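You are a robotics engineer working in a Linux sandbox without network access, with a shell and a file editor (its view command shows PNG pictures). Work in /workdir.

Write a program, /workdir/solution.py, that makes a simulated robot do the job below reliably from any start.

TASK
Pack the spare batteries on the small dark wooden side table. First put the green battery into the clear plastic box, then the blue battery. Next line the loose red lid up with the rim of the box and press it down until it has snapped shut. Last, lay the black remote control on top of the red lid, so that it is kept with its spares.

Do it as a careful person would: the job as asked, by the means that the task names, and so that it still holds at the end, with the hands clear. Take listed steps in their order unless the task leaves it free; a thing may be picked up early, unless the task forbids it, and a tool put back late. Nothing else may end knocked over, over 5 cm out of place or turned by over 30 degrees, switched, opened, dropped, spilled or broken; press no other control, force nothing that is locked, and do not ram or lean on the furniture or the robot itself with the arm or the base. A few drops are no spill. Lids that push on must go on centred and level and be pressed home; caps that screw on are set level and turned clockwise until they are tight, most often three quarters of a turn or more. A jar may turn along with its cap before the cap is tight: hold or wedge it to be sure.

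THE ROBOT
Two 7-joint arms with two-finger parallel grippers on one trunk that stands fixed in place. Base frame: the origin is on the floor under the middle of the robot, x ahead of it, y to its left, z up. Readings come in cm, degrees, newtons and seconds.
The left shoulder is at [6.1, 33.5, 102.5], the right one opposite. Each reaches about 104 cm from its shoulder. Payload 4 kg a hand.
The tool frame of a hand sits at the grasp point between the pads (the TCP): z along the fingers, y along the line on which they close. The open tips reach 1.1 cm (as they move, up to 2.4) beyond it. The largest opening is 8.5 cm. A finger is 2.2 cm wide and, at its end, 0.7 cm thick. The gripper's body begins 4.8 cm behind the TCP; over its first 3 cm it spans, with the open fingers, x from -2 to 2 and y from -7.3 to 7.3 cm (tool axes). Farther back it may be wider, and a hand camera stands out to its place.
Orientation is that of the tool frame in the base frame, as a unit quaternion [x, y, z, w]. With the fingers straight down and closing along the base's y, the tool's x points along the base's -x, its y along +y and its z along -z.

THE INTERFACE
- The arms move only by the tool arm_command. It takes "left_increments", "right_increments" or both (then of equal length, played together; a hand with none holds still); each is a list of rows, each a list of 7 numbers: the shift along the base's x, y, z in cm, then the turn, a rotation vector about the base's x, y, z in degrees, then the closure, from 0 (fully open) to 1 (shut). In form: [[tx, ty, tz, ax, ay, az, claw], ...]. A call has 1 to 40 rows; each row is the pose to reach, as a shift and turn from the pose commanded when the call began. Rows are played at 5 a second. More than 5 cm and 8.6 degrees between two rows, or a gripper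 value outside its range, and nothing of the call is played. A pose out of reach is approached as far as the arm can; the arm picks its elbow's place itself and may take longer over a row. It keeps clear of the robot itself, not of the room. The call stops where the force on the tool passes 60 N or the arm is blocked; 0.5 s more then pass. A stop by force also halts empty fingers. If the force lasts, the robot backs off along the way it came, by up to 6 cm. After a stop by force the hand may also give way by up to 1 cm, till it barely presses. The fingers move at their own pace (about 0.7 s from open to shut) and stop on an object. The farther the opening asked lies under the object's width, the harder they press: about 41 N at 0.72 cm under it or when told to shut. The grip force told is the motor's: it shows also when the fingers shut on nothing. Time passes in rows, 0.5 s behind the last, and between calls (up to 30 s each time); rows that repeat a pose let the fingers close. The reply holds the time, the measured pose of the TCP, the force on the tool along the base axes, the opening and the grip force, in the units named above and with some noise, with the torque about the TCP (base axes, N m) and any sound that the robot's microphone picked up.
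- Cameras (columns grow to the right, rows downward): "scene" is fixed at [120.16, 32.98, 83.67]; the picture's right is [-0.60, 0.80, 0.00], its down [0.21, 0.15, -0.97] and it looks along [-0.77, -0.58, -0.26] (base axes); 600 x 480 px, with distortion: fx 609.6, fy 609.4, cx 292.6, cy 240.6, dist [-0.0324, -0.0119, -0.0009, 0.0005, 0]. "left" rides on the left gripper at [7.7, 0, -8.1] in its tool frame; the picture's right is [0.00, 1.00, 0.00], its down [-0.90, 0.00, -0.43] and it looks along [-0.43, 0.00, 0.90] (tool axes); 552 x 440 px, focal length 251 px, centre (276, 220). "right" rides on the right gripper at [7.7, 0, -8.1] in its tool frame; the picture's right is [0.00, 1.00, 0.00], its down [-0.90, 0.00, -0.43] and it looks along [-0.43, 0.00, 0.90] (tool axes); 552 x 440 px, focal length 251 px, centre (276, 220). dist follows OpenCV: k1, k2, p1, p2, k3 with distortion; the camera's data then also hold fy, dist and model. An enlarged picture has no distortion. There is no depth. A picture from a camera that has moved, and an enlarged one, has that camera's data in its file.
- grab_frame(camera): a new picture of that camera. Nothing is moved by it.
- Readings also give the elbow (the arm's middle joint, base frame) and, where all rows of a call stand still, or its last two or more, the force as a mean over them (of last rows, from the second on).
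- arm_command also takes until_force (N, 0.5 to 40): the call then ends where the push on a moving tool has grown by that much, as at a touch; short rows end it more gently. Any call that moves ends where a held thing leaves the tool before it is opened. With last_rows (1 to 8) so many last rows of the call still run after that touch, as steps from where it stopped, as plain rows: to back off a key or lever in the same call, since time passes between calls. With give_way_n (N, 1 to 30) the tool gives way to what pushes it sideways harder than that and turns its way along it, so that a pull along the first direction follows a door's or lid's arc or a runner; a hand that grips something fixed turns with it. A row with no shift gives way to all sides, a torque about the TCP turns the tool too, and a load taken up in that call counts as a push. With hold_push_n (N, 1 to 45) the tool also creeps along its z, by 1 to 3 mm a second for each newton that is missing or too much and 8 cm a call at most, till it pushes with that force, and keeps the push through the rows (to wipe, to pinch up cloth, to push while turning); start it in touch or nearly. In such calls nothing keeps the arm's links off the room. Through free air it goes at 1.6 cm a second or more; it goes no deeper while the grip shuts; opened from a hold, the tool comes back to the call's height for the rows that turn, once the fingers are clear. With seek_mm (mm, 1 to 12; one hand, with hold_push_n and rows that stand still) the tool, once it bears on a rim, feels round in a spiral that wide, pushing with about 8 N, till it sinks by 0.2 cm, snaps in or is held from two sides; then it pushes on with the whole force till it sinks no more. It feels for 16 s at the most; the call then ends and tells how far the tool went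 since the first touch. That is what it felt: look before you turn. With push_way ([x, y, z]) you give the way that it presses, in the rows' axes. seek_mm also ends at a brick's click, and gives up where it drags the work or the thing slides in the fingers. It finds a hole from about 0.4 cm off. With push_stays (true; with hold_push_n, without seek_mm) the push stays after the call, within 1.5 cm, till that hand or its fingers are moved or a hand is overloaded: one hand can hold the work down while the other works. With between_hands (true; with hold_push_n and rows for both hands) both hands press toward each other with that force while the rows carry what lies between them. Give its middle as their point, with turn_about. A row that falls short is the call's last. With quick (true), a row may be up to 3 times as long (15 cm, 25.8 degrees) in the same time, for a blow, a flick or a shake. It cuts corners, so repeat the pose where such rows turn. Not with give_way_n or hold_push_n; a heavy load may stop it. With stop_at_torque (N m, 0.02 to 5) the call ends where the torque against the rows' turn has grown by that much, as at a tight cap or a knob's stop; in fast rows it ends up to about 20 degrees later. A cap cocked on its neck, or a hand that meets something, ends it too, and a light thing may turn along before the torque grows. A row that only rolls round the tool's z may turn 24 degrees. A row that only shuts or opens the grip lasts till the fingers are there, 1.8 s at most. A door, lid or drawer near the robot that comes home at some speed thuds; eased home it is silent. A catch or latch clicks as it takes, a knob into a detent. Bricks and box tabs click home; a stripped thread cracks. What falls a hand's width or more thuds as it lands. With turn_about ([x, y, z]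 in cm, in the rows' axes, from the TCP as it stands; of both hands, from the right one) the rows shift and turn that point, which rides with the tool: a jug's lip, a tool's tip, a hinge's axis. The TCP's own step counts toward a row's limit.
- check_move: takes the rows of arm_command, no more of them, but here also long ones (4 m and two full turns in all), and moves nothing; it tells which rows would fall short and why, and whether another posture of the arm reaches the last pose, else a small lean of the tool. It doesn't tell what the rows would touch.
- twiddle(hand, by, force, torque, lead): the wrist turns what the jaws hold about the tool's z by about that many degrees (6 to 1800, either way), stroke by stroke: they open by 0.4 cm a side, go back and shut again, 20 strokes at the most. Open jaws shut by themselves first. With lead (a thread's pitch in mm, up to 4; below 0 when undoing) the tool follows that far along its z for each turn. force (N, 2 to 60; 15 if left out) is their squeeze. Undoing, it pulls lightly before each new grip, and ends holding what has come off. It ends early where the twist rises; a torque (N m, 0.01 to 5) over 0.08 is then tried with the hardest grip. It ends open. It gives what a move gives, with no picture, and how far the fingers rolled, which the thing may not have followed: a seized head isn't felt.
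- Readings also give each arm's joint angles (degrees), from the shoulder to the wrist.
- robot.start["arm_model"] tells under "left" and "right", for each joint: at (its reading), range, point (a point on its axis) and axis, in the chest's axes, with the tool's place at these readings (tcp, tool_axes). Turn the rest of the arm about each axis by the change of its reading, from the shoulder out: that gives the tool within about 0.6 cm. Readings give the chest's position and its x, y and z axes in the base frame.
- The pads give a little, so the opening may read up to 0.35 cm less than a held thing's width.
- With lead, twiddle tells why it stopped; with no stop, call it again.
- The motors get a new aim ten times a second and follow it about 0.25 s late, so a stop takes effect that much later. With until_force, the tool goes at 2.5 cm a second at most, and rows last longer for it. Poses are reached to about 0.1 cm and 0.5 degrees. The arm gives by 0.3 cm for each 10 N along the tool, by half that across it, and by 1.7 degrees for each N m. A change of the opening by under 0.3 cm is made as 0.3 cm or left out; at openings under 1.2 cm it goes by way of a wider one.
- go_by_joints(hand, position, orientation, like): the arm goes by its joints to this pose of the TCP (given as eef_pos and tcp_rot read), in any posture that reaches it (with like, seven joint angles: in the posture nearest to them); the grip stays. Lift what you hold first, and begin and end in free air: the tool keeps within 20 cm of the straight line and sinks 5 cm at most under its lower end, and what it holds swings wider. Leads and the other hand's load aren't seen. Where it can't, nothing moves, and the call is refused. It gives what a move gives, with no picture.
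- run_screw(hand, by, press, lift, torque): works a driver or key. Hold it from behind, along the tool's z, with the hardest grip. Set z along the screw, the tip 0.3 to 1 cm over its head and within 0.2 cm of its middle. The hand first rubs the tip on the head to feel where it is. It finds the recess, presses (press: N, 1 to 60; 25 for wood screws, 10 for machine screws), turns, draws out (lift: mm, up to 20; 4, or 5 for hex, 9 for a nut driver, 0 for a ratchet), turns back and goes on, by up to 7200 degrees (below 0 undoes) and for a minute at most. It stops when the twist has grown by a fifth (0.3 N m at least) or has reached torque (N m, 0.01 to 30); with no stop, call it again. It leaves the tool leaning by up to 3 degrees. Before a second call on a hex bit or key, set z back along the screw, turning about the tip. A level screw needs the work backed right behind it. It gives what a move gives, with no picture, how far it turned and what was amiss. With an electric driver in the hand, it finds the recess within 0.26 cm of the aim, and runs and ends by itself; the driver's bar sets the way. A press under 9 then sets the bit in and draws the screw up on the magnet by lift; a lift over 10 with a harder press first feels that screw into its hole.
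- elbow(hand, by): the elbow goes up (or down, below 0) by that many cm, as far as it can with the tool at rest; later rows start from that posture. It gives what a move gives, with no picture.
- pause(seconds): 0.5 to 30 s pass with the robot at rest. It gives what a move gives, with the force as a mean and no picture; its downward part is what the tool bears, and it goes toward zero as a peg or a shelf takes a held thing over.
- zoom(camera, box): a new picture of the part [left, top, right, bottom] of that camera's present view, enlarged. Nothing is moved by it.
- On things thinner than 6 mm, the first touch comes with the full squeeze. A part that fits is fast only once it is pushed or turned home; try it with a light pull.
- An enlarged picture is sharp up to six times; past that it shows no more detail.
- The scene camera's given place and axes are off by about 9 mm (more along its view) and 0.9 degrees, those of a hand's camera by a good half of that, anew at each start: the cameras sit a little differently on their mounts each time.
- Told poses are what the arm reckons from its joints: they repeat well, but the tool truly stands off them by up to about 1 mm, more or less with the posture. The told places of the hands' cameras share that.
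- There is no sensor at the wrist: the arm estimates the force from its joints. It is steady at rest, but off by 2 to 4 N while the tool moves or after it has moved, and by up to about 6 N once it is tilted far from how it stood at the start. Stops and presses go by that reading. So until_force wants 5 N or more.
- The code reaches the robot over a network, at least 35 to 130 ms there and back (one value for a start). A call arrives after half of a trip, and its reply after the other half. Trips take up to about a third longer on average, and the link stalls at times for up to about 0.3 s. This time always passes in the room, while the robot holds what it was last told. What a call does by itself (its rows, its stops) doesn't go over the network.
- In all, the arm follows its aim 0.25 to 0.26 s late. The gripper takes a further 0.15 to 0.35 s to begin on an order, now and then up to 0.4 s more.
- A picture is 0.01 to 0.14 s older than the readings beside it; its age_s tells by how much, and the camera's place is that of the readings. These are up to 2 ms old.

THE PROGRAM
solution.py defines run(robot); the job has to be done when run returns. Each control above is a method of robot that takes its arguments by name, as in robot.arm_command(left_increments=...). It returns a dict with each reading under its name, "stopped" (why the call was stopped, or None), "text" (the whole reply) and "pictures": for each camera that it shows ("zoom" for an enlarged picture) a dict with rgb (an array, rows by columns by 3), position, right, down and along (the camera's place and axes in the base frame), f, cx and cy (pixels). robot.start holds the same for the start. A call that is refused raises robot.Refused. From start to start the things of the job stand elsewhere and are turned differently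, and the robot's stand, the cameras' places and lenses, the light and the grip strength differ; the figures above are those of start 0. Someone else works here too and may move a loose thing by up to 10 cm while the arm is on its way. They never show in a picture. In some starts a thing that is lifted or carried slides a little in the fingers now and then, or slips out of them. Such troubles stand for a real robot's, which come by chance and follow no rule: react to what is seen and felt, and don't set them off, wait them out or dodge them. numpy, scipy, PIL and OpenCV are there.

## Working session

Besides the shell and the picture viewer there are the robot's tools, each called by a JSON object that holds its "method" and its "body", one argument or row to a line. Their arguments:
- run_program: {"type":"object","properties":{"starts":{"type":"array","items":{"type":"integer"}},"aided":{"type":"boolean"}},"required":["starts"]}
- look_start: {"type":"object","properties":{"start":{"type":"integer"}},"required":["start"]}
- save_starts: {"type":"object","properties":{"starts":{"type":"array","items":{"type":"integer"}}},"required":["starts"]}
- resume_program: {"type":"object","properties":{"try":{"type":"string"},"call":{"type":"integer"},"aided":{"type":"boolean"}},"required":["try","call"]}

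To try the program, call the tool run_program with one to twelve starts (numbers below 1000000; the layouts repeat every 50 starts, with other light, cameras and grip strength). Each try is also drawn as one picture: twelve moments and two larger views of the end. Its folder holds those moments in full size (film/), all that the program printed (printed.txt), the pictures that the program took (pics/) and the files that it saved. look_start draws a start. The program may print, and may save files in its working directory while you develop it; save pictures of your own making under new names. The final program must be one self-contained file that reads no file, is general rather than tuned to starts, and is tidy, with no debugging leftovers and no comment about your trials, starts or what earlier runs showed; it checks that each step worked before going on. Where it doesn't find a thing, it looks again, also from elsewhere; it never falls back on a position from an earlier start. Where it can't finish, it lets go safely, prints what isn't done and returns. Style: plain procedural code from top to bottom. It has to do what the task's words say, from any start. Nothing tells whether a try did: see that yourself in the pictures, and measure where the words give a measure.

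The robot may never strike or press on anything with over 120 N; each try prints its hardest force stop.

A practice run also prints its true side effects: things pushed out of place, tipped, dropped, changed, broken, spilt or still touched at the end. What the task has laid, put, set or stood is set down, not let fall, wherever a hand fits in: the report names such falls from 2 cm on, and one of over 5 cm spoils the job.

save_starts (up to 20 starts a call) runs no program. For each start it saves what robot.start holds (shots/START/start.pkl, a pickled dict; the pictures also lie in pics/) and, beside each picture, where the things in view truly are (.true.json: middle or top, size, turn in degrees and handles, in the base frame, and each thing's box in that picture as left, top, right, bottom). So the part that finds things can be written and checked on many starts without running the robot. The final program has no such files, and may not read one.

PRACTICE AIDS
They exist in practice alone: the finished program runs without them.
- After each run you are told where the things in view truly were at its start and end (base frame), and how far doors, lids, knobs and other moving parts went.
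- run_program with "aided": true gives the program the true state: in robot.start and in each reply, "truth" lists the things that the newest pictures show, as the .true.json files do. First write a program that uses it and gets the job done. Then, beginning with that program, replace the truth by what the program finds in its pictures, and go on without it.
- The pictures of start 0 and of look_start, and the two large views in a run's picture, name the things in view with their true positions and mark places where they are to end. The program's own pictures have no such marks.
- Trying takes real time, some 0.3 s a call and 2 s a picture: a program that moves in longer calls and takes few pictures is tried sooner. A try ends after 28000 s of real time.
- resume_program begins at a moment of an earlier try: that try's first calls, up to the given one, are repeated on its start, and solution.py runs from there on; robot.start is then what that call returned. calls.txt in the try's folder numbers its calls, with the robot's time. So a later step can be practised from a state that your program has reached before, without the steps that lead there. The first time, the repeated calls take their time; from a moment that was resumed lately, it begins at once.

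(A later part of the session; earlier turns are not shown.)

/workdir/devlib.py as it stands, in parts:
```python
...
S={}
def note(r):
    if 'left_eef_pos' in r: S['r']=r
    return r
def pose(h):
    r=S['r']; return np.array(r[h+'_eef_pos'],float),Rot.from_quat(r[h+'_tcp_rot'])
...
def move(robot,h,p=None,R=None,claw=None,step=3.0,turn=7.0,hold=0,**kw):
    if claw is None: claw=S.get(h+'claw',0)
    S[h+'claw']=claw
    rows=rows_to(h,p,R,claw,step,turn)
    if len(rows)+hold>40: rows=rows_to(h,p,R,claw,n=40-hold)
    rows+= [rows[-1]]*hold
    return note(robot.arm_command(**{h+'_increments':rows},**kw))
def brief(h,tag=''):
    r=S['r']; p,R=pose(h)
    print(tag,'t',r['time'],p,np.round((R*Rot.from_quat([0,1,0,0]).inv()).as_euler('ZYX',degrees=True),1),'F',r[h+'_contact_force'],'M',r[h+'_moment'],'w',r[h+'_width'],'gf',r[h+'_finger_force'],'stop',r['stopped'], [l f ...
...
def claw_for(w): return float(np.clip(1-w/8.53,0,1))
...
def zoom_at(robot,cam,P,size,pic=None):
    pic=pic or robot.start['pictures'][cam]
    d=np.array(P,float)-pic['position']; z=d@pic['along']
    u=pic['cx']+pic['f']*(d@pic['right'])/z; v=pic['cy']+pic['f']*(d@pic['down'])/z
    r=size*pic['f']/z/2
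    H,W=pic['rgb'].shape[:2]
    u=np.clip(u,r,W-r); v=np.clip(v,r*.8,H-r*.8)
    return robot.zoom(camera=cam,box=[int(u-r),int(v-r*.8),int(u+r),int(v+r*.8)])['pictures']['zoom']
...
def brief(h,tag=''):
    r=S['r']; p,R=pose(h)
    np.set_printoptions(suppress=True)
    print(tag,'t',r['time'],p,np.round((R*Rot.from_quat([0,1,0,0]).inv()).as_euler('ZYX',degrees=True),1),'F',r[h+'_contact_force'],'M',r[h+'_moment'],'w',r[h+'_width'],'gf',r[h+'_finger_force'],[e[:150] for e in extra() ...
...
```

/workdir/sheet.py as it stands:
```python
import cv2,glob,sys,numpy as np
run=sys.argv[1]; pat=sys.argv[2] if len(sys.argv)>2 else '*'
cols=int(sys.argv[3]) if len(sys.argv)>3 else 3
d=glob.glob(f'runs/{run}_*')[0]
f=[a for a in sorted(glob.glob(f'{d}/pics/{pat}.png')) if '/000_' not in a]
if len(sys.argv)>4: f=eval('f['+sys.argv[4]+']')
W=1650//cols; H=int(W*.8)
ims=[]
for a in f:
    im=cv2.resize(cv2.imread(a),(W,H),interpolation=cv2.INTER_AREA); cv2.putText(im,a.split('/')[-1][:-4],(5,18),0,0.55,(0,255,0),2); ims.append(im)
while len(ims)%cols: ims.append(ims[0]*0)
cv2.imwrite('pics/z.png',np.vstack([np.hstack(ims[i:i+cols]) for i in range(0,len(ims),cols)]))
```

{"method": "run_program", "body": {
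  "starts": [15],
  "aided": true
}}

```text
start 15: the program ran to its end; ended at 36 s after 31 calls; force stops 0; side effects: none; picture: runs/007_start15/film.png
truly, at the start (base frame, cm): rechargeable battery middle [73.1, 4.0, 47.7], turned 0.0 degrees; food box middle [72.0, -17.5, 50.0], turned 85.0 degrees; rechargeable battery middle [69.6, -3.0, 47.7], turned -90.0 degrees; disc player remote middle [61.6, 3.0, 47.9], turned -90.0 degrees; lid middle [58.1, -15.0, 48.8], turned -90.0 degrees; disc player remote play button middle [65.8, 4.1, 49.0], slid to -0.0 (shut 0.0, open 0.2); disc player remote eject button middle [68.2, 4.1, 49.0], slid to -0.0 (shut 0.0, open 0.2); disc player remote stop button middle [65.8, 1.9, 49.0], slid to -0.0 (shut 0.0, open 0.2); coaster middle [80.6, 2.0, 47.2], turned -90.0 degrees
truly, at the end (base frame, cm): rechargeable battery middle [73.1, 4.0, 47.7], turned 0.0 degrees; food box middle [72.0, -17.5, 50.0], turned 85.0 degrees; rechargeable battery middle [69.6, -3.0, 47.7], turned -90.0 degrees; disc player remote middle [61.6, 3.0, 47.9], turned -90.0 degrees; lid middle [58.1, -15.0, 48.8], turned -90.0 degrees; disc player remote stop button middle [65.8, 1.9, 49.0], slid to -0.0 (shut 0.0, open 0.2); disc player remote play button middle [65.8, 4.1, 49.0], slid to -0.0 (shut 0.0, open 0.2); disc player remote eject button middle [68.2, 4.1, 49.0], slid to -0.0 (shut 0.0, open 0.2); coaster middle [80.6, 2.0, 47.2], turned -90.0 degrees
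truly, parts that move: disc player remote play button slides from 0 (shut) to 2 (open) mm: -0 at the start, -0 to -0 on the way, -0 at the end; disc player remote eject button slides from 0 (shut) to 2 (open) mm: -0 at the start, -0 to -0 on the way, -0 at the end; disc player remote stop button slides from 0 (shut) to 2 (open) mm: -0 at the start, -0 to -0 on the way, -0 at the end
] w 2.48 gf 0.0 []
      lid [([58.1, -15.0, 48.8], -90.0, 0, [48.0, 49.7])] box [([72.0, -17.5, 50.0], 85.0, 0, [47.0, 53.1])]
      lid [([58.1, -15.0, 48.8], -90.0, 0, [48.0, 49.7])] box [([72.0, -17.5, 50.0], 85.0, 0, [47.0, 53.1])]
touch t 21.1 [ 58.41 -25.94  72.06] [-41.4  -0.2   1.2] F [0.5, 0.9, -0.8] M [-0.27, 0.06, 0.15] w 0.0 gf 25.5 ['right hand out of reach, approached as far as the arm can: row 1 (row 1: joint 7 at its end (1 is at the shoulder); short by 0.4 cm and 0.0 degrees)']
      lid [([58.1, -15.0, 48.8], -90.0, 0, [48.0, 49.7])] box [([72.0, -17.5, 50.0], 85.0, 0, [47.0, 53.1])]
press t 22.9 [ 58.4  -25.94  71.87] [-41.4  -0.2   1.2] F [0.5, 1.2, -0.6] M [-0.28, 0.06, 0.16] w 0.0 gf 25.2 []
      lid [([58.1, -15.0, 48.8], -90.0, 0, [48.0, 49.7])] box [([72.0, -17.5, 50.0], 85.0, 0, [47.0, 53.1])]
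press t 24.7 [ 58.4  -25.95  71.57] [-41.4  -0.2   1.2] F [0.4, 1.3, -0.7] M [-0.28, 0.01, 0.15] w 0.0 gf 25.9 []
      lid [([58.1, -15.0, 48.8], -90.0, 0, [48.0, 49.7])] box [([72.0, -17.5, 50.0], 85.0, 0, [47.0, 53.1])]
press t 26.5 [ 58.4  -25.95  71.39] [-41.4  -0.2   1.2] F [0.1, 1.3, -0.2] M [-0.3, -0.05, 0.14] w 0.0 gf 25.8 []
      lid [([58.1, -15.0, 48.8], -90.0, 0, [48.0, 49.7])] box [([72.0, -17.5, 50.0], 85.0, 0, [47.0, 53.1])]
press t 28.2 [ 58.37 -25.95  71.09] [-41.4  -0.2   1.2] F [0.6, 1.1, -0.6] M [-0.27, 0.08, 0.15] w 0.0 gf 25.9 []
      lid [([58.1, -15.0, 48.8], -90.0, 0, [48.0, 49.7])] box [([72.0, -17.5, 50.0], 85.0, 0, [47.0, 53.1])]
press t 30.0 [ 58.38 -25.93  70.84] [-41.4  -0.2   1.2] F [0.3, 0.6, -0.5] M [-0.22, 0.04, 0.2] w 0.0 gf 25.7 []
      lid [([58.1, -15.0, 48.8], -90.0, 0, [48.0, 49.7])] box [([72.0, -17.5, 50.0], 85.0, 0, [47.0, 53.1])]
press t 31.8 [ 58.41 -25.91  70.59] [-41.4  -0.2   1.2] F [0.0, 0.6, -0.3] M [-0.2, 0.03, 0.21] w 0.0 gf 25.9 []
      lid [([58.1, -15.0, 48.8], -90.0, 0, [48.0, 49.7])] box [([72.0, -17.5, 50.0], 85.0, 0, [47.0, 53.1])]
press t 33.6 [ 58.4  -25.92  70.3 ] [-41.4  -0.2   1.2] F [0.5, 1.0, -0.6] M [-0.2, 0.0, 0.16] w 0.0 gf 26.0 []
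      lid [([58.1, -15.0, 48.8], -90.0, 0, [48.0, 49.7])] box [([72.0, -17.5, 50.0], 85.0, 0, [47.0, 53.1])]
press t 35.3 [ 58.38 -25.99  70.11] [-41.4  -0.2   1.2] F [0.0, 1.3, -0.6] M [-0.27, -0.04, 0.11] w 0.0 gf 25.6 []
      lid [([58.1, -15.0, 48.8], -90.0, 0, [48.0, 49.7])] box [([72.0, -17.5, 50.0], 85.0, 0, [47.0, 53.1])]
      lid [([58.1, -15.0, 48.8], -90.0, 0, [48.0, 49.7])] box [([72.0, -17.5, 50.0], 85.0, 0, [47.0, 53.1])]
```

```bash
cd /workdir; cut -c1-300 runs/007_*/printed.txt; python3 sheet.py 007
```

```text
 t 4.8 [ 57.68 -29.21  75.98] [-45.3  -0.1  -0.2] F [0.8, 0.8, 0.8] M [-0.25, -0.06, 0.0] w 3.0 gf 0.1 ['right hand out of reach, approached as far as the arm can: row 7 (row 7: joint 7 at its end (1 is at the shoulder); short by 1.1 cm and 3.0 degrees)']
 t 5.7 [ 57.65 -29.21  75.84] [-45.3   0.   -0.3] F [0.2, 0.9, 1.1] M [-0.27, -0.09, -0.15] w 3.0 gf 0.0 ['right hand out of reach, approached as far as the arm can: row 1 (row 1: joint 7 at its end (1 is at the shoulder); short by 2.6 cm and 4.0 degrees)']
 t 6.6 [ 57.48 -28.67  75.23] [-45.3   0.   -0.3] F [0.4, 0.6, 0.7] M [-0.17, -0.01, -0.12] w 3.0 gf 0.2 ['right hand out of reach, approached as far as the arm can: row 2 (row 2: joint 7 at its end (1 is at the shoulder); short by 0.6 cm and 0.0 degrees)']
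      lid [([58.1, -15.0, 48.8], -90.0, 0, [48.0, 49.7])] box [([72.0, -17.5, 50.0], 85.0, 0, [47.0, 53.1])]
shut t 9.0 [ 57.48 -28.67  75.24] [-45.3   0.   -0.3] F [0.5, 0.7, 0.9] M [-0.19, 0.01, -0.12] w 0.0 gf 23.5 []
      lid [([58.1, -15.0, 48.8], -90.0, 0, [48.0, 49.7])] box [([72.0, -17.5, 50.0], 85.0, 0, [47.0, 53.1])]
lift t 9.8 [ 57.31 -27.93  74.63] [-44.5  -0.   -0.1] F [0.7, 0.5, 1.3] M [-0.09, 0.01, 0.01] w 0.0 gf 23.9 ['right hand out of reach, approached as far as the arm can: row 1 (row 1: joint 7 at its end (1 is at the shoulder); short by 0.6 cm and 1.0 degrees)']
      lid [([58.1, -15.0, 48.8], -90.0, 0, [48.0, 49.7])] box [([72.0, -17.5, 50.0], 85.0, 0, [47.0, 53.1])]
over t 10.5 [ 57.31 -27.95  74.62] [-44.5   0.   -0.3] F [0.7, 0.4, 1.4] M [-0.08, 0.02, 0.02] w 0.0 gf 23.8 ['right hand out of reach, approached as far as the arm can: row 1 (row 1: joint 7 at its end (1 is at the shoulder); short by 2.7 cm and 6.0 degrees)']
      lid [([58.1, -15.0, 48.8], -90.0, 0, [48.0, 49.7])] box [([72.0, -17.5, 50.0], 85.0, 0, [47.0, 53.1])]
down t 11.6 [ 57.4  -27.56  74.31] [-44.    0.   -0.3] F [0.1, 0.7, 0.5] M [-0.17, -0.12, 0.1] w 0.0 gf 23.8 ['right hand out of reach, approached as far as the arm can: row 2 (row 2: joint 7 at its end (1 is at the shoulder); short by 0.7 cm and 0.0 degrees)']
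      lid [([58.1, -15.0, 48.8], -90.0, 0, [48.0, 49.7])] box [([72.0, -17.5, 50.0], 85.0, 0, [47.0, 53.1])]
down t 12.4 [ 57.52 -27.57  74.22] [-44.    0.   -0.3] F [0.0, 0.8, 0.4] M [-0.15, -0.06, 0.1] w 0.0 gf 24.0 ['right hand out of reach, approached as far as the arm can: row 1 (row 1: joint 7 at its end (1 is at the shoulder); short by 0.4 cm and 0.0 degrees)']
      lid [([58.1, -15.0, 48.8], -90.0, 0, [48.0, 49.7])] box [([72.0, -17.5, 50.0], 85.0, 0, [47.0, 53.1])]
down t 13.2 [ 57.52 -27.46  73.99] [-43.7   0.2   0.2] F [0.1, 0.7, 0.8] M [-0.24, -0.05, 0.09] w 0.0 gf 23.3 ['right hand out of reach, approached as far as the arm can: row 1 (row 1: joint 7 at its end (1 is at the shoulder); short by 0.4 cm and 0.0 degrees)']
      lid [([58.1, -15.0, 48.8], -90.0, 0, [48.0, 49.7])] box [([72.0, -17.5, 50.0], 85.0, 0, [47.0, 53.1])]
down t 14.2 [ 57.65 -26.98  73.57] [-42.8   0.1   0.2] F [0.8, 0.4, 0.2] M [-0.22, -0.03, 0.02] w 0.0 gf 24.2 ['right hand out of reach, approached as far as the arm can: row 2 (row 2: joint 7 at its end (1 is at the shoulder); short by 0.6 cm and 1.0 degrees)']
      lid [([58.1, -15.0, 48.8], -90.0, 0, [48.0, 49.7])] box [([72.0, -17.5, 50.0], 85.0, 0, [47.0, 53.1])]
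down t 15.4 [ 58.07 -26.63  72.72] [-42.3   0.2   0.5] F [0.1, 0.1, 0.1] M [-0.12, -0.06, 0.1] w 0.0 gf 24.4 ['right hand out of reach, approached as far as the arm can: row 3 (row 3: joint 7 at its end (1 is at the shoulder); short by 0.7 cm and 1.0 degrees)']
      lid [([58.1, -15.0, 48.8], -90.0, 0, [48.0, 49.7])] box [([72.0, -17.5, 50.0], 85.0, 0, [47.0, 53.1])]
down t 16.2 [ 58.08 -26.54  72.5 ] [-42.3   0.2   0.5] F [-0.8, 0.1, -0.4] M [-0.06, -0.17, 0.11] w 0.0 gf 24.1 ['right hand out of reach, approached as far as the arm can: row 1 (row 1: joint 7 at its end (1 is at the shoulder); short by 0.4 cm and 0.0 degrees)']
      lid [([58.1, -15.0, 48.8], -90.0, 0, [48.0, 49.7])] box [([72.0, -17.5, 50.0], 85.0, 0, [47.0, 53.1])]
open t 18.2 [ 58.08 -26.55  72.51] [-42.3   0.2   0.5] F [-0.7, 0.2, -0.5] M [-0.09, -0.15, 0.09] w 2.48 gf 0.0 []
      lid [([58.1, -15.0, 48.8], -90.0, 0, [48.0, 49.7])] box [([72.0, -17.5, 50.0], 85.0, 0, [47.0, 53.1])]
      lid [([58.1, -15.0, 48.8], -90.0, 0, [48.0, 49.7])] box [([72.0, -17.5, 50.0], 85.0, 0, [47.0, 53.1])]
touch t 21.1 [ 58.41 -25.94  72.06] [-41.4  -0.2   1.2] F [0.5, 0.9, -0.8] M [-0.27, 0.06, 0.15] w 0.0 gf 25.5 ['right hand out of reach, approached as far as the arm can: row 1 (row 1: joint 7 at its end (1 is at the shoulder); short by 0.4 cm and 0.0 degrees)']
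      lid [([58.1, -15.0, 48.8], -90.0, 0, [48.0, 49.7])] box [([72.0, -17.5, 50.0], 85.0, 0, [47.0, 53.1])]
press t 22.9 [ 58.4  -25.94  71.87] [-41.4  -0.2   1.2] F [0.5, 1.2, -0.6] M [-0.28, 0.06, 0.16] w 0.0 gf 25.2 []
      lid [([58.1, -15.0, 48.8], -90.0, 0, [48.0, 49.7])] box [([72.0, -17.5, 50.0], 85.0, 0, [47.0, 53.1])]
press t 24.7 [ 58.4  -25.95  71.57] [-41.4  -0.2   1.2] F [0.4, 1.3, -0.7] M [-0.28, 0.01, 0.15] w 0.0 gf 25.9 []
      lid [([58.1, -15.0, 48.8], -90.0, 0, [48.0, 49.7])] box [([72.0, -17.5, 50.0], 85.0, 0, [47.0, 53.1])]
press t 26.5 [ 58.4  -25.95  71.39] [-41.4  -0.2   1.2] F [0.1, 1.3, -0.2] M [-0.3, -0.05, 0.14] w 0.0 gf 25.8 []
      lid [([58.1, -15.0, 48.8], -90.0, 0, [48.0, 49.7])] box [([72.0, -17.5, 50.0], 85.0, 0, [47.0, 53.1])]
press t 28.2 [ 58.37 -25.95  71.09] [-41.4  -0.2   1.2] F [0.6, 1.1, -0.6] M [-0.27, 0.08, 0.15] w 0.0 gf 25.9 []
      lid [([58.1, -15.0, 48.8], -90.0, 0, [48.0, 49.7])] box [([72.0, -17.5, 50.0], 85.0, 0, [47.0, 53.1])]
press t 30.0 [ 58.38 -25.93  70.84] [-41.4  -0.2   1.2] F [0.3, 0.6, -0.5] M [-0.22, 0.04, 0.2] w 0.0 gf 25.7 []
      lid [([58.1, -15.0, 48.8], -90.0, 0, [48.0, 49.7])] box [([72.0, -17.5, 50.0], 85.0, 0, [47.0, 53.1])]
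press t 31.8 [ 58.41 -25.91  70.59] [-41.4  -0.2   1.2] F [0.0, 0.6, -0.3] M [-0.2, 0.03, 0.21] w 0.0 gf 25.9 []
      lid [([58.1, -15.0, 48.8], -90.0, 0, [48.0, 49.7])] box [([72.0, -17.5, 50.0], 85.0, 0, [47.0, 53.1])]
press t 33.6 [ 58.4  -25.92  70.3 ] [-41.4  -0.2   1.2] F [0.5, 1.0, -0.6] M [-0.2, 0.0, 0.16] w 0.0 gf 26.0 []
      lid [([58.1, -15.0, 48.8], -90.0, 0, [48.0, 49.7])] box [([72.0, -17.5, 50.0], 85.0, 0, [47.0, 53.1])]
press t 35.3 [ 58.38 -25.99  70.11] [-41.4  -0.2   1.2] F [0.0, 1.3, -0.6] M [-0.27, -0.04, 0.11] w 0.0 gf 25.6 []
      lid [([58.1, -15.0, 48.8], -90.0, 0, [48.0, 49.7])] box [([72.0, -17.5, 50.0], 85.0, 0, [47.0, 53.1])]
      lid [([58.1, -15.0, 48.8], -90.0, 0, [48.0, 49.7])] box [([72.0, -17.5, 50.0], 85.0, 0, [47.0, 53.1])]
```

View /workdir/pics/z.png

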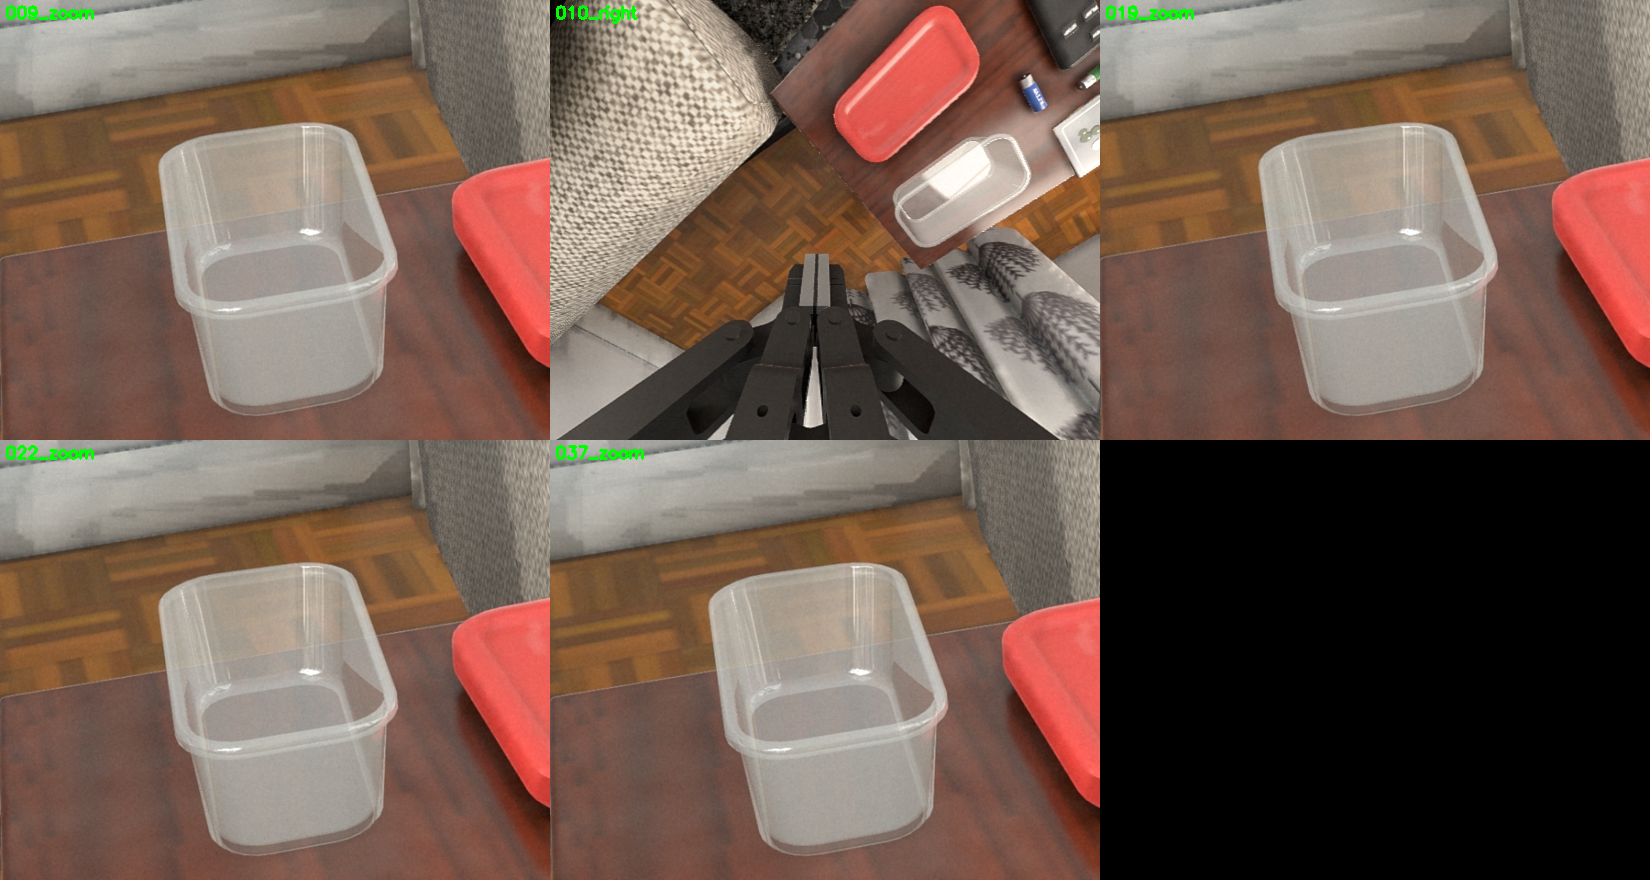

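```bash
cd /workdir; cat > kin.py <<'E'
import pickle,numpy as np
from scipy.spatial.transform import Rotation as Rot
def fk(m,q,chest=np.array([0,0,102.5])):
    R=np.eye(3); t=np.zeros(3); pts=[];axs=[]
    for a0,p,a,qi in zip(m['at'],m['point'],m['axis'],q):
        p=np.array(p);a=np.array(a)/np.linalg.norm(a)
        pts.append(R@p+t+chest); axs.append(R@a)
        Ri=Rot.from_rotvec(a*np.radians(qi-a0)).as_matrix()
        t=t+R@(p-Ri@p); R=R@Ri
    return R@m['tcp']+t+chest, R@np.array(m['tool_axes']).T, np.array(pts),np.array(axs)
if __name__=='__main__':
    np.set_printoptions(suppress=True,precision=2)
    for s in range(0,30,2):
        d=pickle.load(open(f'shots/{s}/start.pkl','rb'))
        print(s,d['left_joint angles'],d['right_joint angles'])
    d=pickle.load(open(f'shots/0/start.pkl','rb'))
    for h in ('left','right'):
        m=d['arm_model'][h]
        print(fk(m,[0]*7))
    print(fk(m,[-3.9, 96.9, -72.7, 62.7, 88.1, 71.4, 175.5])[:2])
E
python3 kin.py
```

```text
0 [12.8, 51.0, -25.9, 85.4, 26.5, 49.7, 132.4] [-25.5, 52.6, -45.1, 100.6, 48.7, 48.5, 137.0]
2 [5.5, 57.6, -28.0, 80.2, 31.2, 50.0, 137.3] [20.9, 48.0, 36.4, 106.7, -43.3, 40.1, -138.7]
4 [7.1, 48.1, -22.7, 95.3, 25.5, 41.8, 137.6] [-6.7, 43.7, -31.1, 104.5, 32.8, 41.0, 137.2]
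6 [20.8, 49.0, -17.3, 80.0, 16.2, 53.4, 137.8] [6.2, 49.5, 34.2, 95.6, -36.2, 46.4, -135.7]
8 [4.7, 52.4, -32.2, 69.3, 27.7, 65.7, 142.0] [-16.8, 43.4, -29.2, 116.6, 41.5, 30.4, 137.4]
10 [16.2, 52.4, -19.9, 85.8, 22.2, 45.7, 135.4] [7.3, 49.1, 38.1, 87.8, -34.6, 55.2, -138.7]
12 [5.3, 53.9, -32.6, 69.1, 28.7, 64.8, 141.0] [11.5, 50.4, 36.6, 91.9, -36.6, 50.3, -140.6]
14 [6.6, 48.0, -21.7, 96.8, 25.3, 40.2, 138.6] [-26.7, 38.8, -46.9, 111.8, 39.1, 46.6, 137.8]
16 [0.2, 55.0, -39.4, 72.0, 35.1, 64.8, 137.9] [23.2, 57.7, 57.6, 77.2, -49.0, 71.1, -142.9]
18 [-0.4, 52.2, -39.4, 73.0, 33.3, 66.0, 138.9] [31.6, 45.0, 53.8, 102.7, -43.7, 55.8, -139.5]
20 [-4.2, 42.9, -32.4, 99.9, 30.4, 46.2, 137.1] [-23.6, 39.8, -45.2, 110.3, 38.9, 46.4, 136.7]
22 [10.4, 50.8, -23.3, 90.9, 26.4, 43.8, 134.6] [8.1, 46.9, 34.3, 99.9, -35.8, 44.6, -136.1]
24 [1.5, 53.4, -34.9, 72.8, 31.0, 63.0, 140.7] [6.5, 51.7, 34.8, 91.4, -36.5, 48.8, -137.2]
26 [-8.0, 50.4, -42.0, 79.0, 35.2, 63.9, 141.0] [-17.6, 46.7, -38.7, 98.8, 37.7, 48.2, 141.5]
28 [3.2, 56.6, -28.9, 82.4, 32.1, 49.3, 137.7] [22.6, 41.8, 42.2, 109.9, -40.1, 44.0, -137.3]
(array([  5.99,  32.87, 206.96]), array([[-1.,  0., -0.],
       [-0., -1.,  0.],
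       [-0.,  0.,  1.]]), array([[  6.  ,  33.  ,  89.66],
       [  6.  ,  33.53, 102.5 ],
       [  6.  ,  34.18, 123.54],
       [  6.  ,  33.53, 144.57],
       [  5.99,  32.9 , 165.42],
       [  5.99,  32.89, 176.01],
       [  5.99,  32.87, 192.76]]), array([[ 0.,  0., -1.],
       [-0.,  1.,  0.],
       [-0., -0.,  1.],
       [ 0.,  1., -0.],
       [-0.,  0.,  1.],
       [-0.,  1., -0.],
       [-0.,  0.,  1.]]))
(array([  6.  , -32.87, 206.96]), array([[-1.,  0.,  0.],
       [-0., -1., -0.],
       [ 0., -0.,  1.]]), array([[  6.  , -33.  ,  89.66],
       [  6.  , -33.54, 102.5 ],
       [  6.  , -34.17, 123.54],
       [  6.  , -33.53, 144.57],
       [  6.  , -32.9 , 165.42],
       [  6.  , -32.89, 176.01],
       [  6.  , -32.87, 192.75]]), array([[ 0.,  0.,  1.],
       [ 0.,  1.,  0.],
       [-0.,  0., -1.],
       [-0.,  1.,  0.],
       [-0.,  0., -1.],
       [-0.,  1.,  0.],
       [-0.,  0., -1.]]))
(array([ 62.78, -10.84,  57.72]), array([[-0.57, -0.82, -0.  ],
       [-0.82,  0.57,  0.  ],
       [-0.  ,  0.  , -1.  ]]))
```

```bash
cd /workdir; cat > rect.py <<'E'
import pickle,numpy as np,cv2,sys
def proj(pic,P):
    d=P-pic['position']; z=d@pic['along']; x=d@pic['right']/z; y=d@pic['down']/z
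    if 'dist' in pic:
        k1,k2,p1,p2,k3=pic['dist']; r=x*x+y*y; g=1+k1*r+k2*r*r+k3*r**3
        x,y=x*g+2*p1*x*y+p2*(r+2*x*x),y*g+p1*(r+2*y*y)+2*p2*x*y
    return np.stack([pic['cx']+pic['f']*x,pic['cy']+pic.get('fy',pic['f'])*y],-1)
def rect(pic,z,x0=35,x1=100,y0=-40,y1=25,k=6):
    X,Y=np.meshgrid(np.arange(x0,x1,1/k),np.arange(y0,y1,1/k),indexing='ij')
    uv=proj(pic,np.stack([X,Y,X*0+z],-1)).astype(np.float32)
    im=cv2.remap(pic['rgb'][:,:,::-1].copy(),uv[...,0],uv[...,1],cv2.INTER_LINEAR)
    for x in range(40,x1,10): cv2.line(im,(0,(x-x0)*k),(8,(x-x0)*k),(0,255,0)); cv2.putText(im,str(x),(10,(x-x0)*k+4),0,.4,(0,255,0))
    for y in range(-30,y1,10): cv2.line(im,((y-y0)*k,0),((y-y0)*k,8),(0,255,0)); cv2.putText(im,str(y),((y-y0)*k-8,20),0,.4,(0,255,0))
    return im
if __name__=='__main__':
    rows=[]
    for c in ('left','right'):
        rows.append(np.hstack([rect(pickle.load(open(f'shots/{s}/start.pkl','rb'))['pictures'][c],47) for s in (0,8,18,26)]))
    cv2.imwrite('pics/z.png',np.vstack(rows))
E
python3 rect.py
```

```text
(no output)
```

View /workdir/pics/z.png

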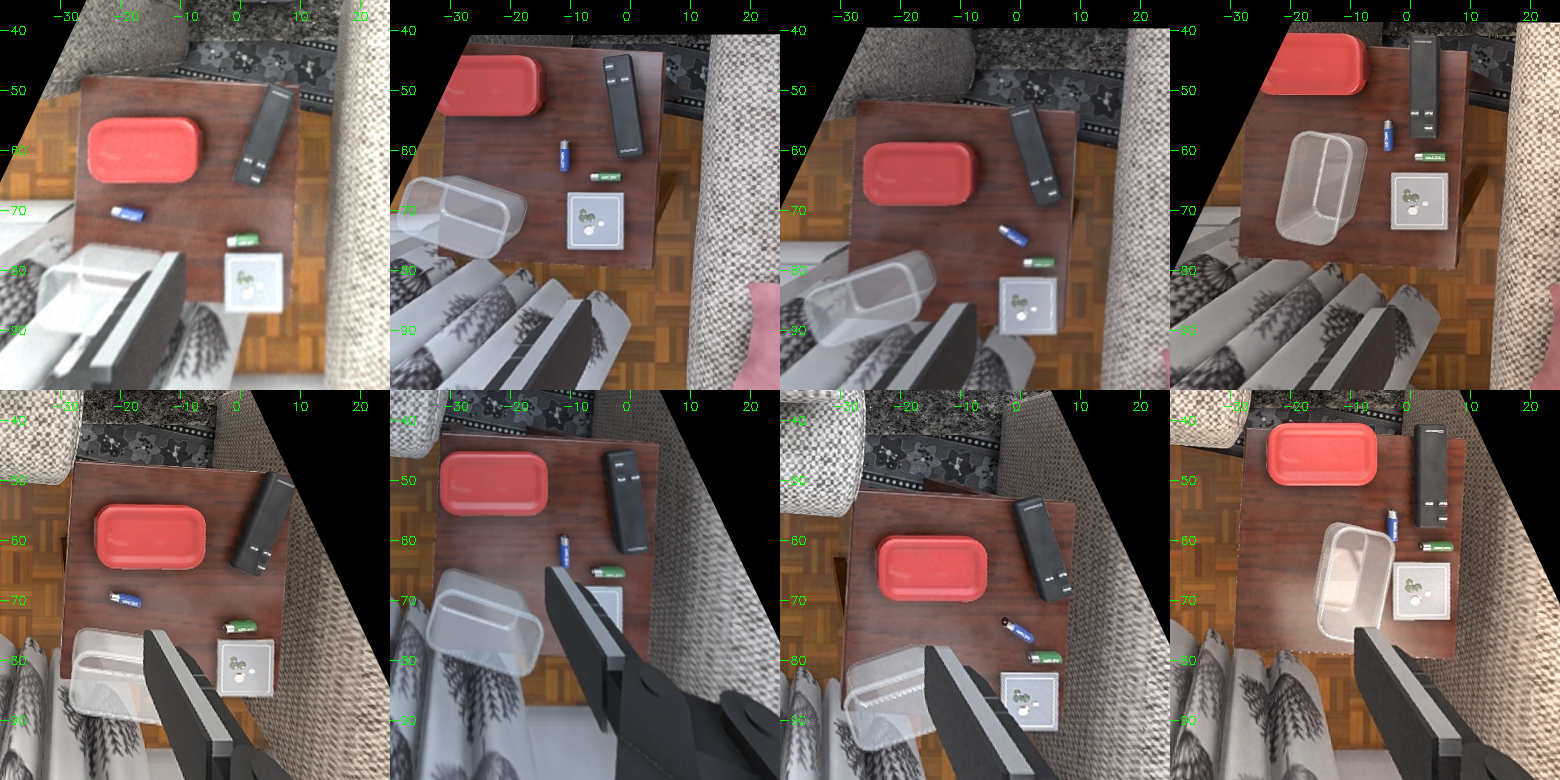

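```bash
cd /workdir; cat >> devlib.py <<'E'

DOWN=Rot.from_quat([0,1,0,0])
def turn_of(yaw,pitch=0,roll=0):
    return Rot.from_euler('ZYX',[yaw,pitch,roll],degrees=True)*DOWN
def posture(p,R,h='right'):
    sh=np.array([6,-33 if h=='right' else 33,102.5]); sg=1 if h=='right' else -1
    M=R.as_matrix(); w=np.array(p,float)-30.95*M[:,2]-sh
    d=np.linalg.norm(w); a,b=42.07,31.44
    if d>a+b: return None
    q1=np.arctan2(w[1],w[0]); q4=np.arccos((d*d-a*a-b*b)/(2*a*b))
    q2=np.arccos(w[2]/d)-np.arctan2(b*np.sin(q4),a+b*np.cos(q4))
    W=(Rot.from_euler('ZY',[q1,q2+q4]).inv()*R*Rot.from_euler('z',np.pi).inv()).as_euler('ZYZ')
    return np.degrees([sg*q1,q2,0,q4,-sg*W[0],W[1],-sg*W[2]])
def goj(robot,h,p,R):
    q=posture(p,R,h)
    r=note(robot.go_by_joints(hand=h,position=[float(a) for a in p],orientation=[float(a) for a in R.as_quat()],like=[float(a) for a in q]))
    return r
CAM=np.array([7.75,-0.1,-8.25]); ALONG=np.array([-0.43,0,0.903])
def view_pose(Tg,dist,yaw,pitch,roll):
    R=turn_of(yaw,pitch,roll)
    return np.array(Tg,float)-R.apply(dist*ALONG+CAM),R
E
cat > exp.py <<'E'
import pickle,time
def run(robot):
    note(robot.start); h='right'; out=[]
    move(robot,'left',[45,20,93]); move(robot,'left',[36,30,93])
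    sc=robot.start['pictures']['scene']
    P=np.array([66,-8,72.])
    az=np.degrees(np.arctan2(*(sc['position']-P)[1::-1]))
    for yaw,ws in ((az+180,(8.5,5.2,1.4)),(az+90,(1.4,))):
        goj(robot,h,P,turn_of(yaw)); brief(h); print(S['r']['right_joint angles'],posture(P,turn_of(yaw)).round(1))
        for w in ws:
            move(robot,h,claw=claw_for(w),hold=4)
            z=zoom_at(robot,'scene',P+[0,0,9],36)
            out.append((z,pose(h)[0],pose(h)[1].as_quat(),w))
    pickle.dump(out,open('grip.pkl','wb'))
    move(robot,h,claw=0,hold=4)
    out=[]
    for yaw,pitch,roll in [(180,20,0),(90,15,-15),(270,15,15),(225,0,0),(135,5,0),(315,0,10),(180,45,0)]:
        p,R=view_pose([66,-11,47],40,yaw,pitch,roll)
        print(p,posture(p,R).round())
        goj(robot,h,p,R); brief(h)
        pic=robot.grab_frame(camera=h)['pictures'][h]
        out.append((pic,pose(h)[0],pose(h)[1].as_quat()))
    pickle.dump(out,open('views.pkl','wb'))
E
cat devlib.py exp.py > solution.py; python3 -c "
from devlib import *
from kin import fk
import pickle
d=pickle.load(open('shots/0/start.pkl','rb'))
np.set_printoptions(suppress=True,precision=2)
for h in ('right','left'):
  for a in [(180,20,0),(90,15,-15),(270,15,15)]:
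    p,R=view_pose([66,-1,47],40,*a); q=posture(p,R,h); f=fk(d['arm_model'][h],q); print(p,f[0],q,np.abs(f[1]-R.as_matrix()).max(),R.as_matrix()[:,2])
"
```

```text
[65.35 -1.1  76.42] [65.27 -1.   76.41] [ 33.19  55.55   0.    75.86  19.96  33.26 -48.48] 9.4041349563867e-05 [ 0.34 -0.   -0.94]
[58.69 -3.17 75.42] [58.59 -3.08 75.41] [  40.06   56.79    0.     75.72   28.37   48.87 -147.21] 0.0001248365349089675 [ 0.26 -0.25 -0.93]
[58.88  1.15 75.47] [58.82  1.27 75.48] [ 30.48  50.86   0.    90.94 -15.57  18.27  71.47] 6.82654979032582e-05 [ 0.26  0.25 -0.93]
[65.35 -1.1  76.42] [65.27 -1.2  76.43] [ 34.97  56.87   0.    72.6   19.71  35.54 -49.56] 5.2407741422004135e-05 [ 0.34 -0.   -0.94]
[58.69 -3.17 75.42] [58.63 -3.29 75.44] [ 32.47  51.67   0.    88.93 -12.68  19.14  66.79] 8.328085253187378e-05 [ 0.26 -0.25 -0.93]
[58.88  1.15 75.47] [58.79  1.06 75.48] [  41.42   58.3     0.     71.82   27.3    51.46 -146.93] 4.959515822750005e-05 [ 0.26  0.25 -0.93]
```

{"method": "run_program", "body": {
  "starts": [0],
  "aided": true
}}

```text
start 0: the program ran to its end; ended at 76 s after 27 calls; force stops 0; side effects: none; picture: runs/008_start0/film.png
truly, at the start (base frame, cm): rechargeable battery middle [73.6, 0.4, 47.7], turned 5.0 degrees; food box middle [78.6, -19.6, 50.0], turned 82.0 degrees; rechargeable battery middle [69.2, -18.4, 47.7], turned -13.0 degrees; disc player remote middle [56.5, 4.0, 47.9], turned -111.0 degrees; lid middle [58.4, -15.0, 48.8], turned -90.0 degrees; disc player remote play button middle [60.8, 3.5, 49.0], slid to -0.0 (shut 0.0, open 0.2); disc player remote stop button middle [60.0, 1.4, 49.0], slid to -0.0 (shut 0.0, open 0.2); disc player remote eject button middle [63.1, 2.6, 49.0], slid to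 -0.0 (shut 0.0, open 0.2); coaster middle [80.9, 2.0, 47.2], turned -90.0 degrees; grey cushion middle [22.1, -48.0, 52.3]
truly, at the end (base frame, cm): rechargeable battery middle [73.6, 0.4, 47.7], turned 5.0 degrees; food box middle [78.6, -19.6, 50.0], turned 82.0 degrees; rechargeable battery middle [69.2, -18.4, 47.7], turned -13.0 degrees; disc player remote middle [56.5, 4.0, 47.9], turned -111.0 degrees; lid middle [58.4, -15.0, 48.8], turned -90.0 degrees; disc player remote stop button middle [60.0, 1.4, 49.0], slid to -0.0 (shut 0.0, open 0.2); disc player remote play button middle [60.8, 3.5, 49.0], slid to -0.0 (shut 0.0, open 0.2); disc player remote eject button middle [63.1, 2.6, 49.0], slid to -0.0 (shut 0.0, open 0.2); coaster middle [80.9, 2.0, 47.2], turned -90.0 degrees
truly, parts that move: disc player remote play button slides from 0 (shut) to 2 (open) mm: -0 at the start, -0 to -0 on the way, -0 at the end; disc player remote stop button slides from 0 (shut) to 2 (open) mm: -0 at the start, -0 to -0 on the way, -0 at the end; disc player remote eject button slides from 0 (shut) to 2 (open) mm: -0 at the start, -0 to -0 on the way, -0 at the end
 t 10.5 [66.02 -8.   72.03] [-143.     0.    -0.1] F [-0.7, 0.9, -0.6] M [-0.11, -0.21, 0.06] w 8.53 gf 0.0 []
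[21.7, 65.8, -1.7, 56.4, 1.6, 57.7, 13.8] [22.6 65.9  0.  56.3 -0.  57.8 14.5]
 t 21.9 [65.99 -7.97 71.98] [127.3  -0.2   0.2] F [0.0, 0.1, -0.8] M [0.0, -0.04, -0.05] w 1.4 gf 0.0 []
[23.4, 66.0, 2.2, 55.9, -2.5, 58.4, -73.9] [ 22.6  65.9   0.   56.3  -0.   57.8 -75.5]
[ 65.34799387 -11.1         76.4213237 ] [ 24.  51.   0.  88.  20.  24. -41.]
 t 28.6 [ 65.39 -11.1   76.49] [180.   20.   -0.2] F [-0.4, 0.6, 0.6] M [-0.01, -0.2, -0.18] w 8.53 gf 0.1 []
[ 58.69012063 -13.16719779  75.42390398] [  32.   51.    0.   90.   34.   38. -147.]
 t 34.6 [ 58.71 -13.21  75.43] [ 90.2  15.1 -14.9] F [-0.7, -0.3, -0.4] M [0.09, -0.08, 0.06] w 8.53 gf 0.2 []
[58.8833058  -8.84619967 75.47390398] [ 20.  47.   0. 100. -34.  15.  99.]
 t 47.7 [58.87 -8.86 75.45] [-90.4  15.   14.6] F [0.3, -0.2, -1.0] M [0.27, -0.01, -0.05] w 8.53 gf 0.0 []
[72.75286976 -4.3885516  74.87      ] [23. 80.  0. 17. -0. 83. 22.]
 t 52.5 [72.76 -4.33 74.9 ] [-134.8   -0.1   -0. ] F [-0.2, 0.3, -0.9] M [-0.02, -0.12, -0.06] w 8.53 gf 0.0 []
[ 70.8684368  -16.00985815  75.587568  ] [ 17.  64.   0.  53.   5.  60. -64.]
 t 57.6 [ 70.87 -16.    75.62] [135.2   4.8  -0. ] F [-0.3, 0.5, -0.9] M [0.05, -0.17, -0.14] w 8.53 gf 0.1 []
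[55.96538125 -7.67030059 74.46395689] [ 25.  49.   0.  93.  -7.  28. 116.]
 t 67.4 [55.97 -7.73 74.42] [-45.2   0.2   9.8] F [-1.1, -0.4, 0.0] M [0.26, -0.26, 0.07] w 8.53 gf 0.1 []
[ 52.97509309 -11.1         73.38922507] [ 41.  55.   0. 127. 140.  47. 178.]
 t 75.6 [ 52.95 -11.16  73.4 ] [179.6  45.   -0.3] F [-0.5, -0.3, 0.2] M [0.14, 0.06, 0.06] w 8.53 gf 0.2 []
```

```bash
cd /workdir; cut -c1-200 runs/008_*/printed.txt | head -8; ls runs/008_*; python3 sheet.py 008 '*right' 4
```

```text
 t 10.5 [66.02 -8.   72.03] [-143.     0.    -0.1] F [-0.7, 0.9, -0.6] M [-0.11, -0.21, 0.06] w 8.53 gf 0.0 []
[21.7, 65.8, -1.7, 56.4, 1.6, 57.7, 13.8] [22.6 65.9  0.  56.3 -0.  57.8 14.5]
 t 21.9 [65.99 -7.97 71.98] [127.3  -0.2   0.2] F [0.0, 0.1, -0.8] M [0.0, -0.04, -0.05] w 1.4 gf 0.0 []
[23.4, 66.0, 2.2, 55.9, -2.5, 58.4, -73.9] [ 22.6  65.9   0.   56.3  -0.   57.8 -75.5]
[ 65.34799387 -11.1         76.4213237 ] [ 24.  51.   0.  88.  20.  24. -41.]
 t 28.6 [ 65.39 -11.1   76.49] [180.   20.   -0.2] F [-0.4, 0.6, 0.6] M [-0.01, -0.2, -0.18] w 8.53 gf 0.1 []
[ 58.69012063 -13.16719779  75.42390398] [  32.   51.    0.   90.   34.   38. -147.]
 t 34.6 [ 58.71 -13.21  75.43] [ 90.2  15.1 -14.9] F [-0.7, -0.3, -0.4] M [0.09, -0.08, 0.06] w 8.53 gf 0.2 []
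calls.txt
film
film.png
grip.pkl
pics
printed.txt
solution.py
views.pkl
```

View /workdir/pics/z.png

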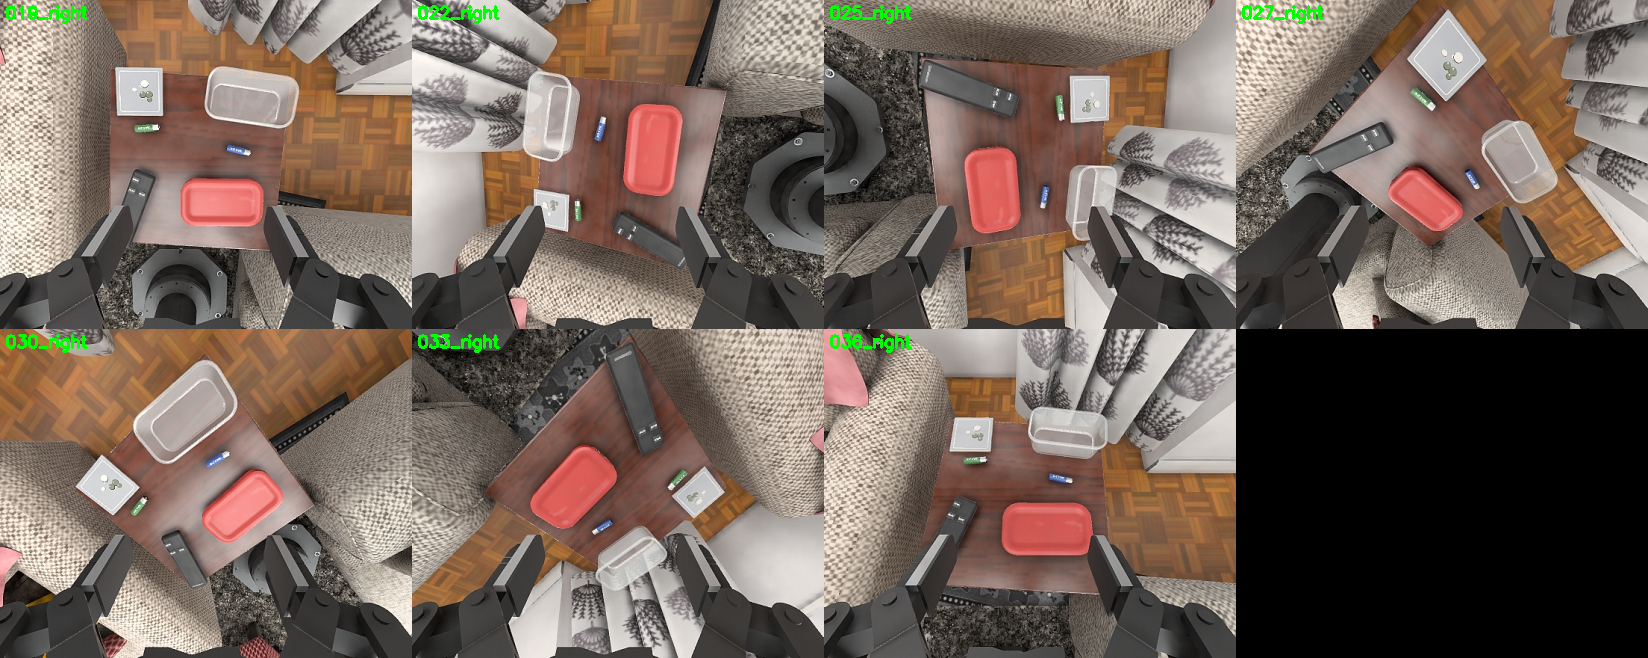

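```bash
cd /workdir; cat > gm.py <<'E'
import pickle,numpy as np,cv2
from rect import proj
from scipy.spatial.transform import Rotation as Rot
G=pickle.load(open('runs/008_start0/grip.pkl','rb'))
ims=[];k=18
for i,(pic,p,q,w) in enumerate(G):
    M=Rot.from_quat(q).as_matrix()
    a,z=np.meshgrid(np.arange(-11.5,11.5,1/k),np.arange(-24,4,1/k))
    P=p+a[...,None]*M[:,1 if i<3 else 0]+z[...,None]*M[:,2]
    uv=proj(pic,P).astype(np.float32)
    im=cv2.remap(pic['rgb'][:,:,::-1].copy(),uv[...,0],uv[...,1],cv2.INTER_CUBIC)
    im=(255*(im/255)**0.6).astype(np.uint8)
    for zz in range(-24,4,2):
        cv2.putText(im,str(zz),(0,int((zz+24)*k)),0,.35,(0,0,255))
        for aa in range(-10,11,2): cv2.circle(im,(int((aa+11.5)*k),int((zz+24)*k)),1,(0,255,0) if aa else (0,0,255),-1)
    ims.append(im)
cv2.imwrite('pics/z.png',np.hstack(ims))
# plane sweep
V=pickle.load(open('runs/008_start0/views.pkl','rb'))
k=4
X,Y=np.meshgrid(np.arange(30,105,1/k),np.arange(-50,40,1/k),indexing='ij')
zs=np.arange(40,80,0.5); best=np.full(X.shape,-9.); bz=X*0
gs=[cv2.GaussianBlur(cv2.cvtColor(v[0]['rgb'],cv2.COLOR_RGB2GRAY).astype(np.float32),(0,0),0.8) for v in V]
for z in zs:
    N=[]
    for (pic,p,q),g in zip(V,gs):
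        uv=proj(pic,np.stack([X,Y,X*0+z],-1)).astype(np.float32)
        ok=(uv[...,0]>0)&(uv[...,0]<551)&(uv[...,1]>0)&(uv[...,1]<np.where(abs(uv[...,0]-276)<80,410,275))
        a=cv2.remap(g,uv[...,0],uv[...,1],cv2.INTER_LINEAR); a=a-cv2.GaussianBlur(a,(0,0),3); a/=np.sqrt(cv2.GaussianBlur(a*a,(0,0),5)+1)
        N.append((a*ok,ok))
    s=0;n=0
    for i in range(len(N)):
        for j in range(i):
            s=s+N[i][0]*N[j][0]; n=n+(N[i][1]&N[j][1])
    s=cv2.GaussianBlur(s/(n+2.),(0,0),5)
    bz=np.where(s>best,z,bz); best=np.maximum(s,best)
im=cv2.applyColorMap(((bz-40)/40*255).astype(np.uint8),cv2.COLORMAP_JET); im[best<0.12]=0
im=cv2.resize(im,None,fx=2,fy=2,interpolation=cv2.INTER_NEAREST)
for x in range(35,105,5):
    for y in range(-45,40,5):
        i,j=(x-30)*k,(y+50)*k
        if best[i,j]>0.12: cv2.putText(im,str(int(bz[i,j])),(j*2-8,i*2+4),0,.35,(255,255,255))
    cv2.putText(im,str(x),(0,(x-30)*k*2+4),0,.35,(0,255,0))
for y in range(-45,40,5): cv2.putText(im,str(y),((y+50)*k*2-8,10),0,.35,(0,255,0))
cv2.imwrite('pics/z2.png',im)
E
python3 gm.py
```

```text
(no output)
```

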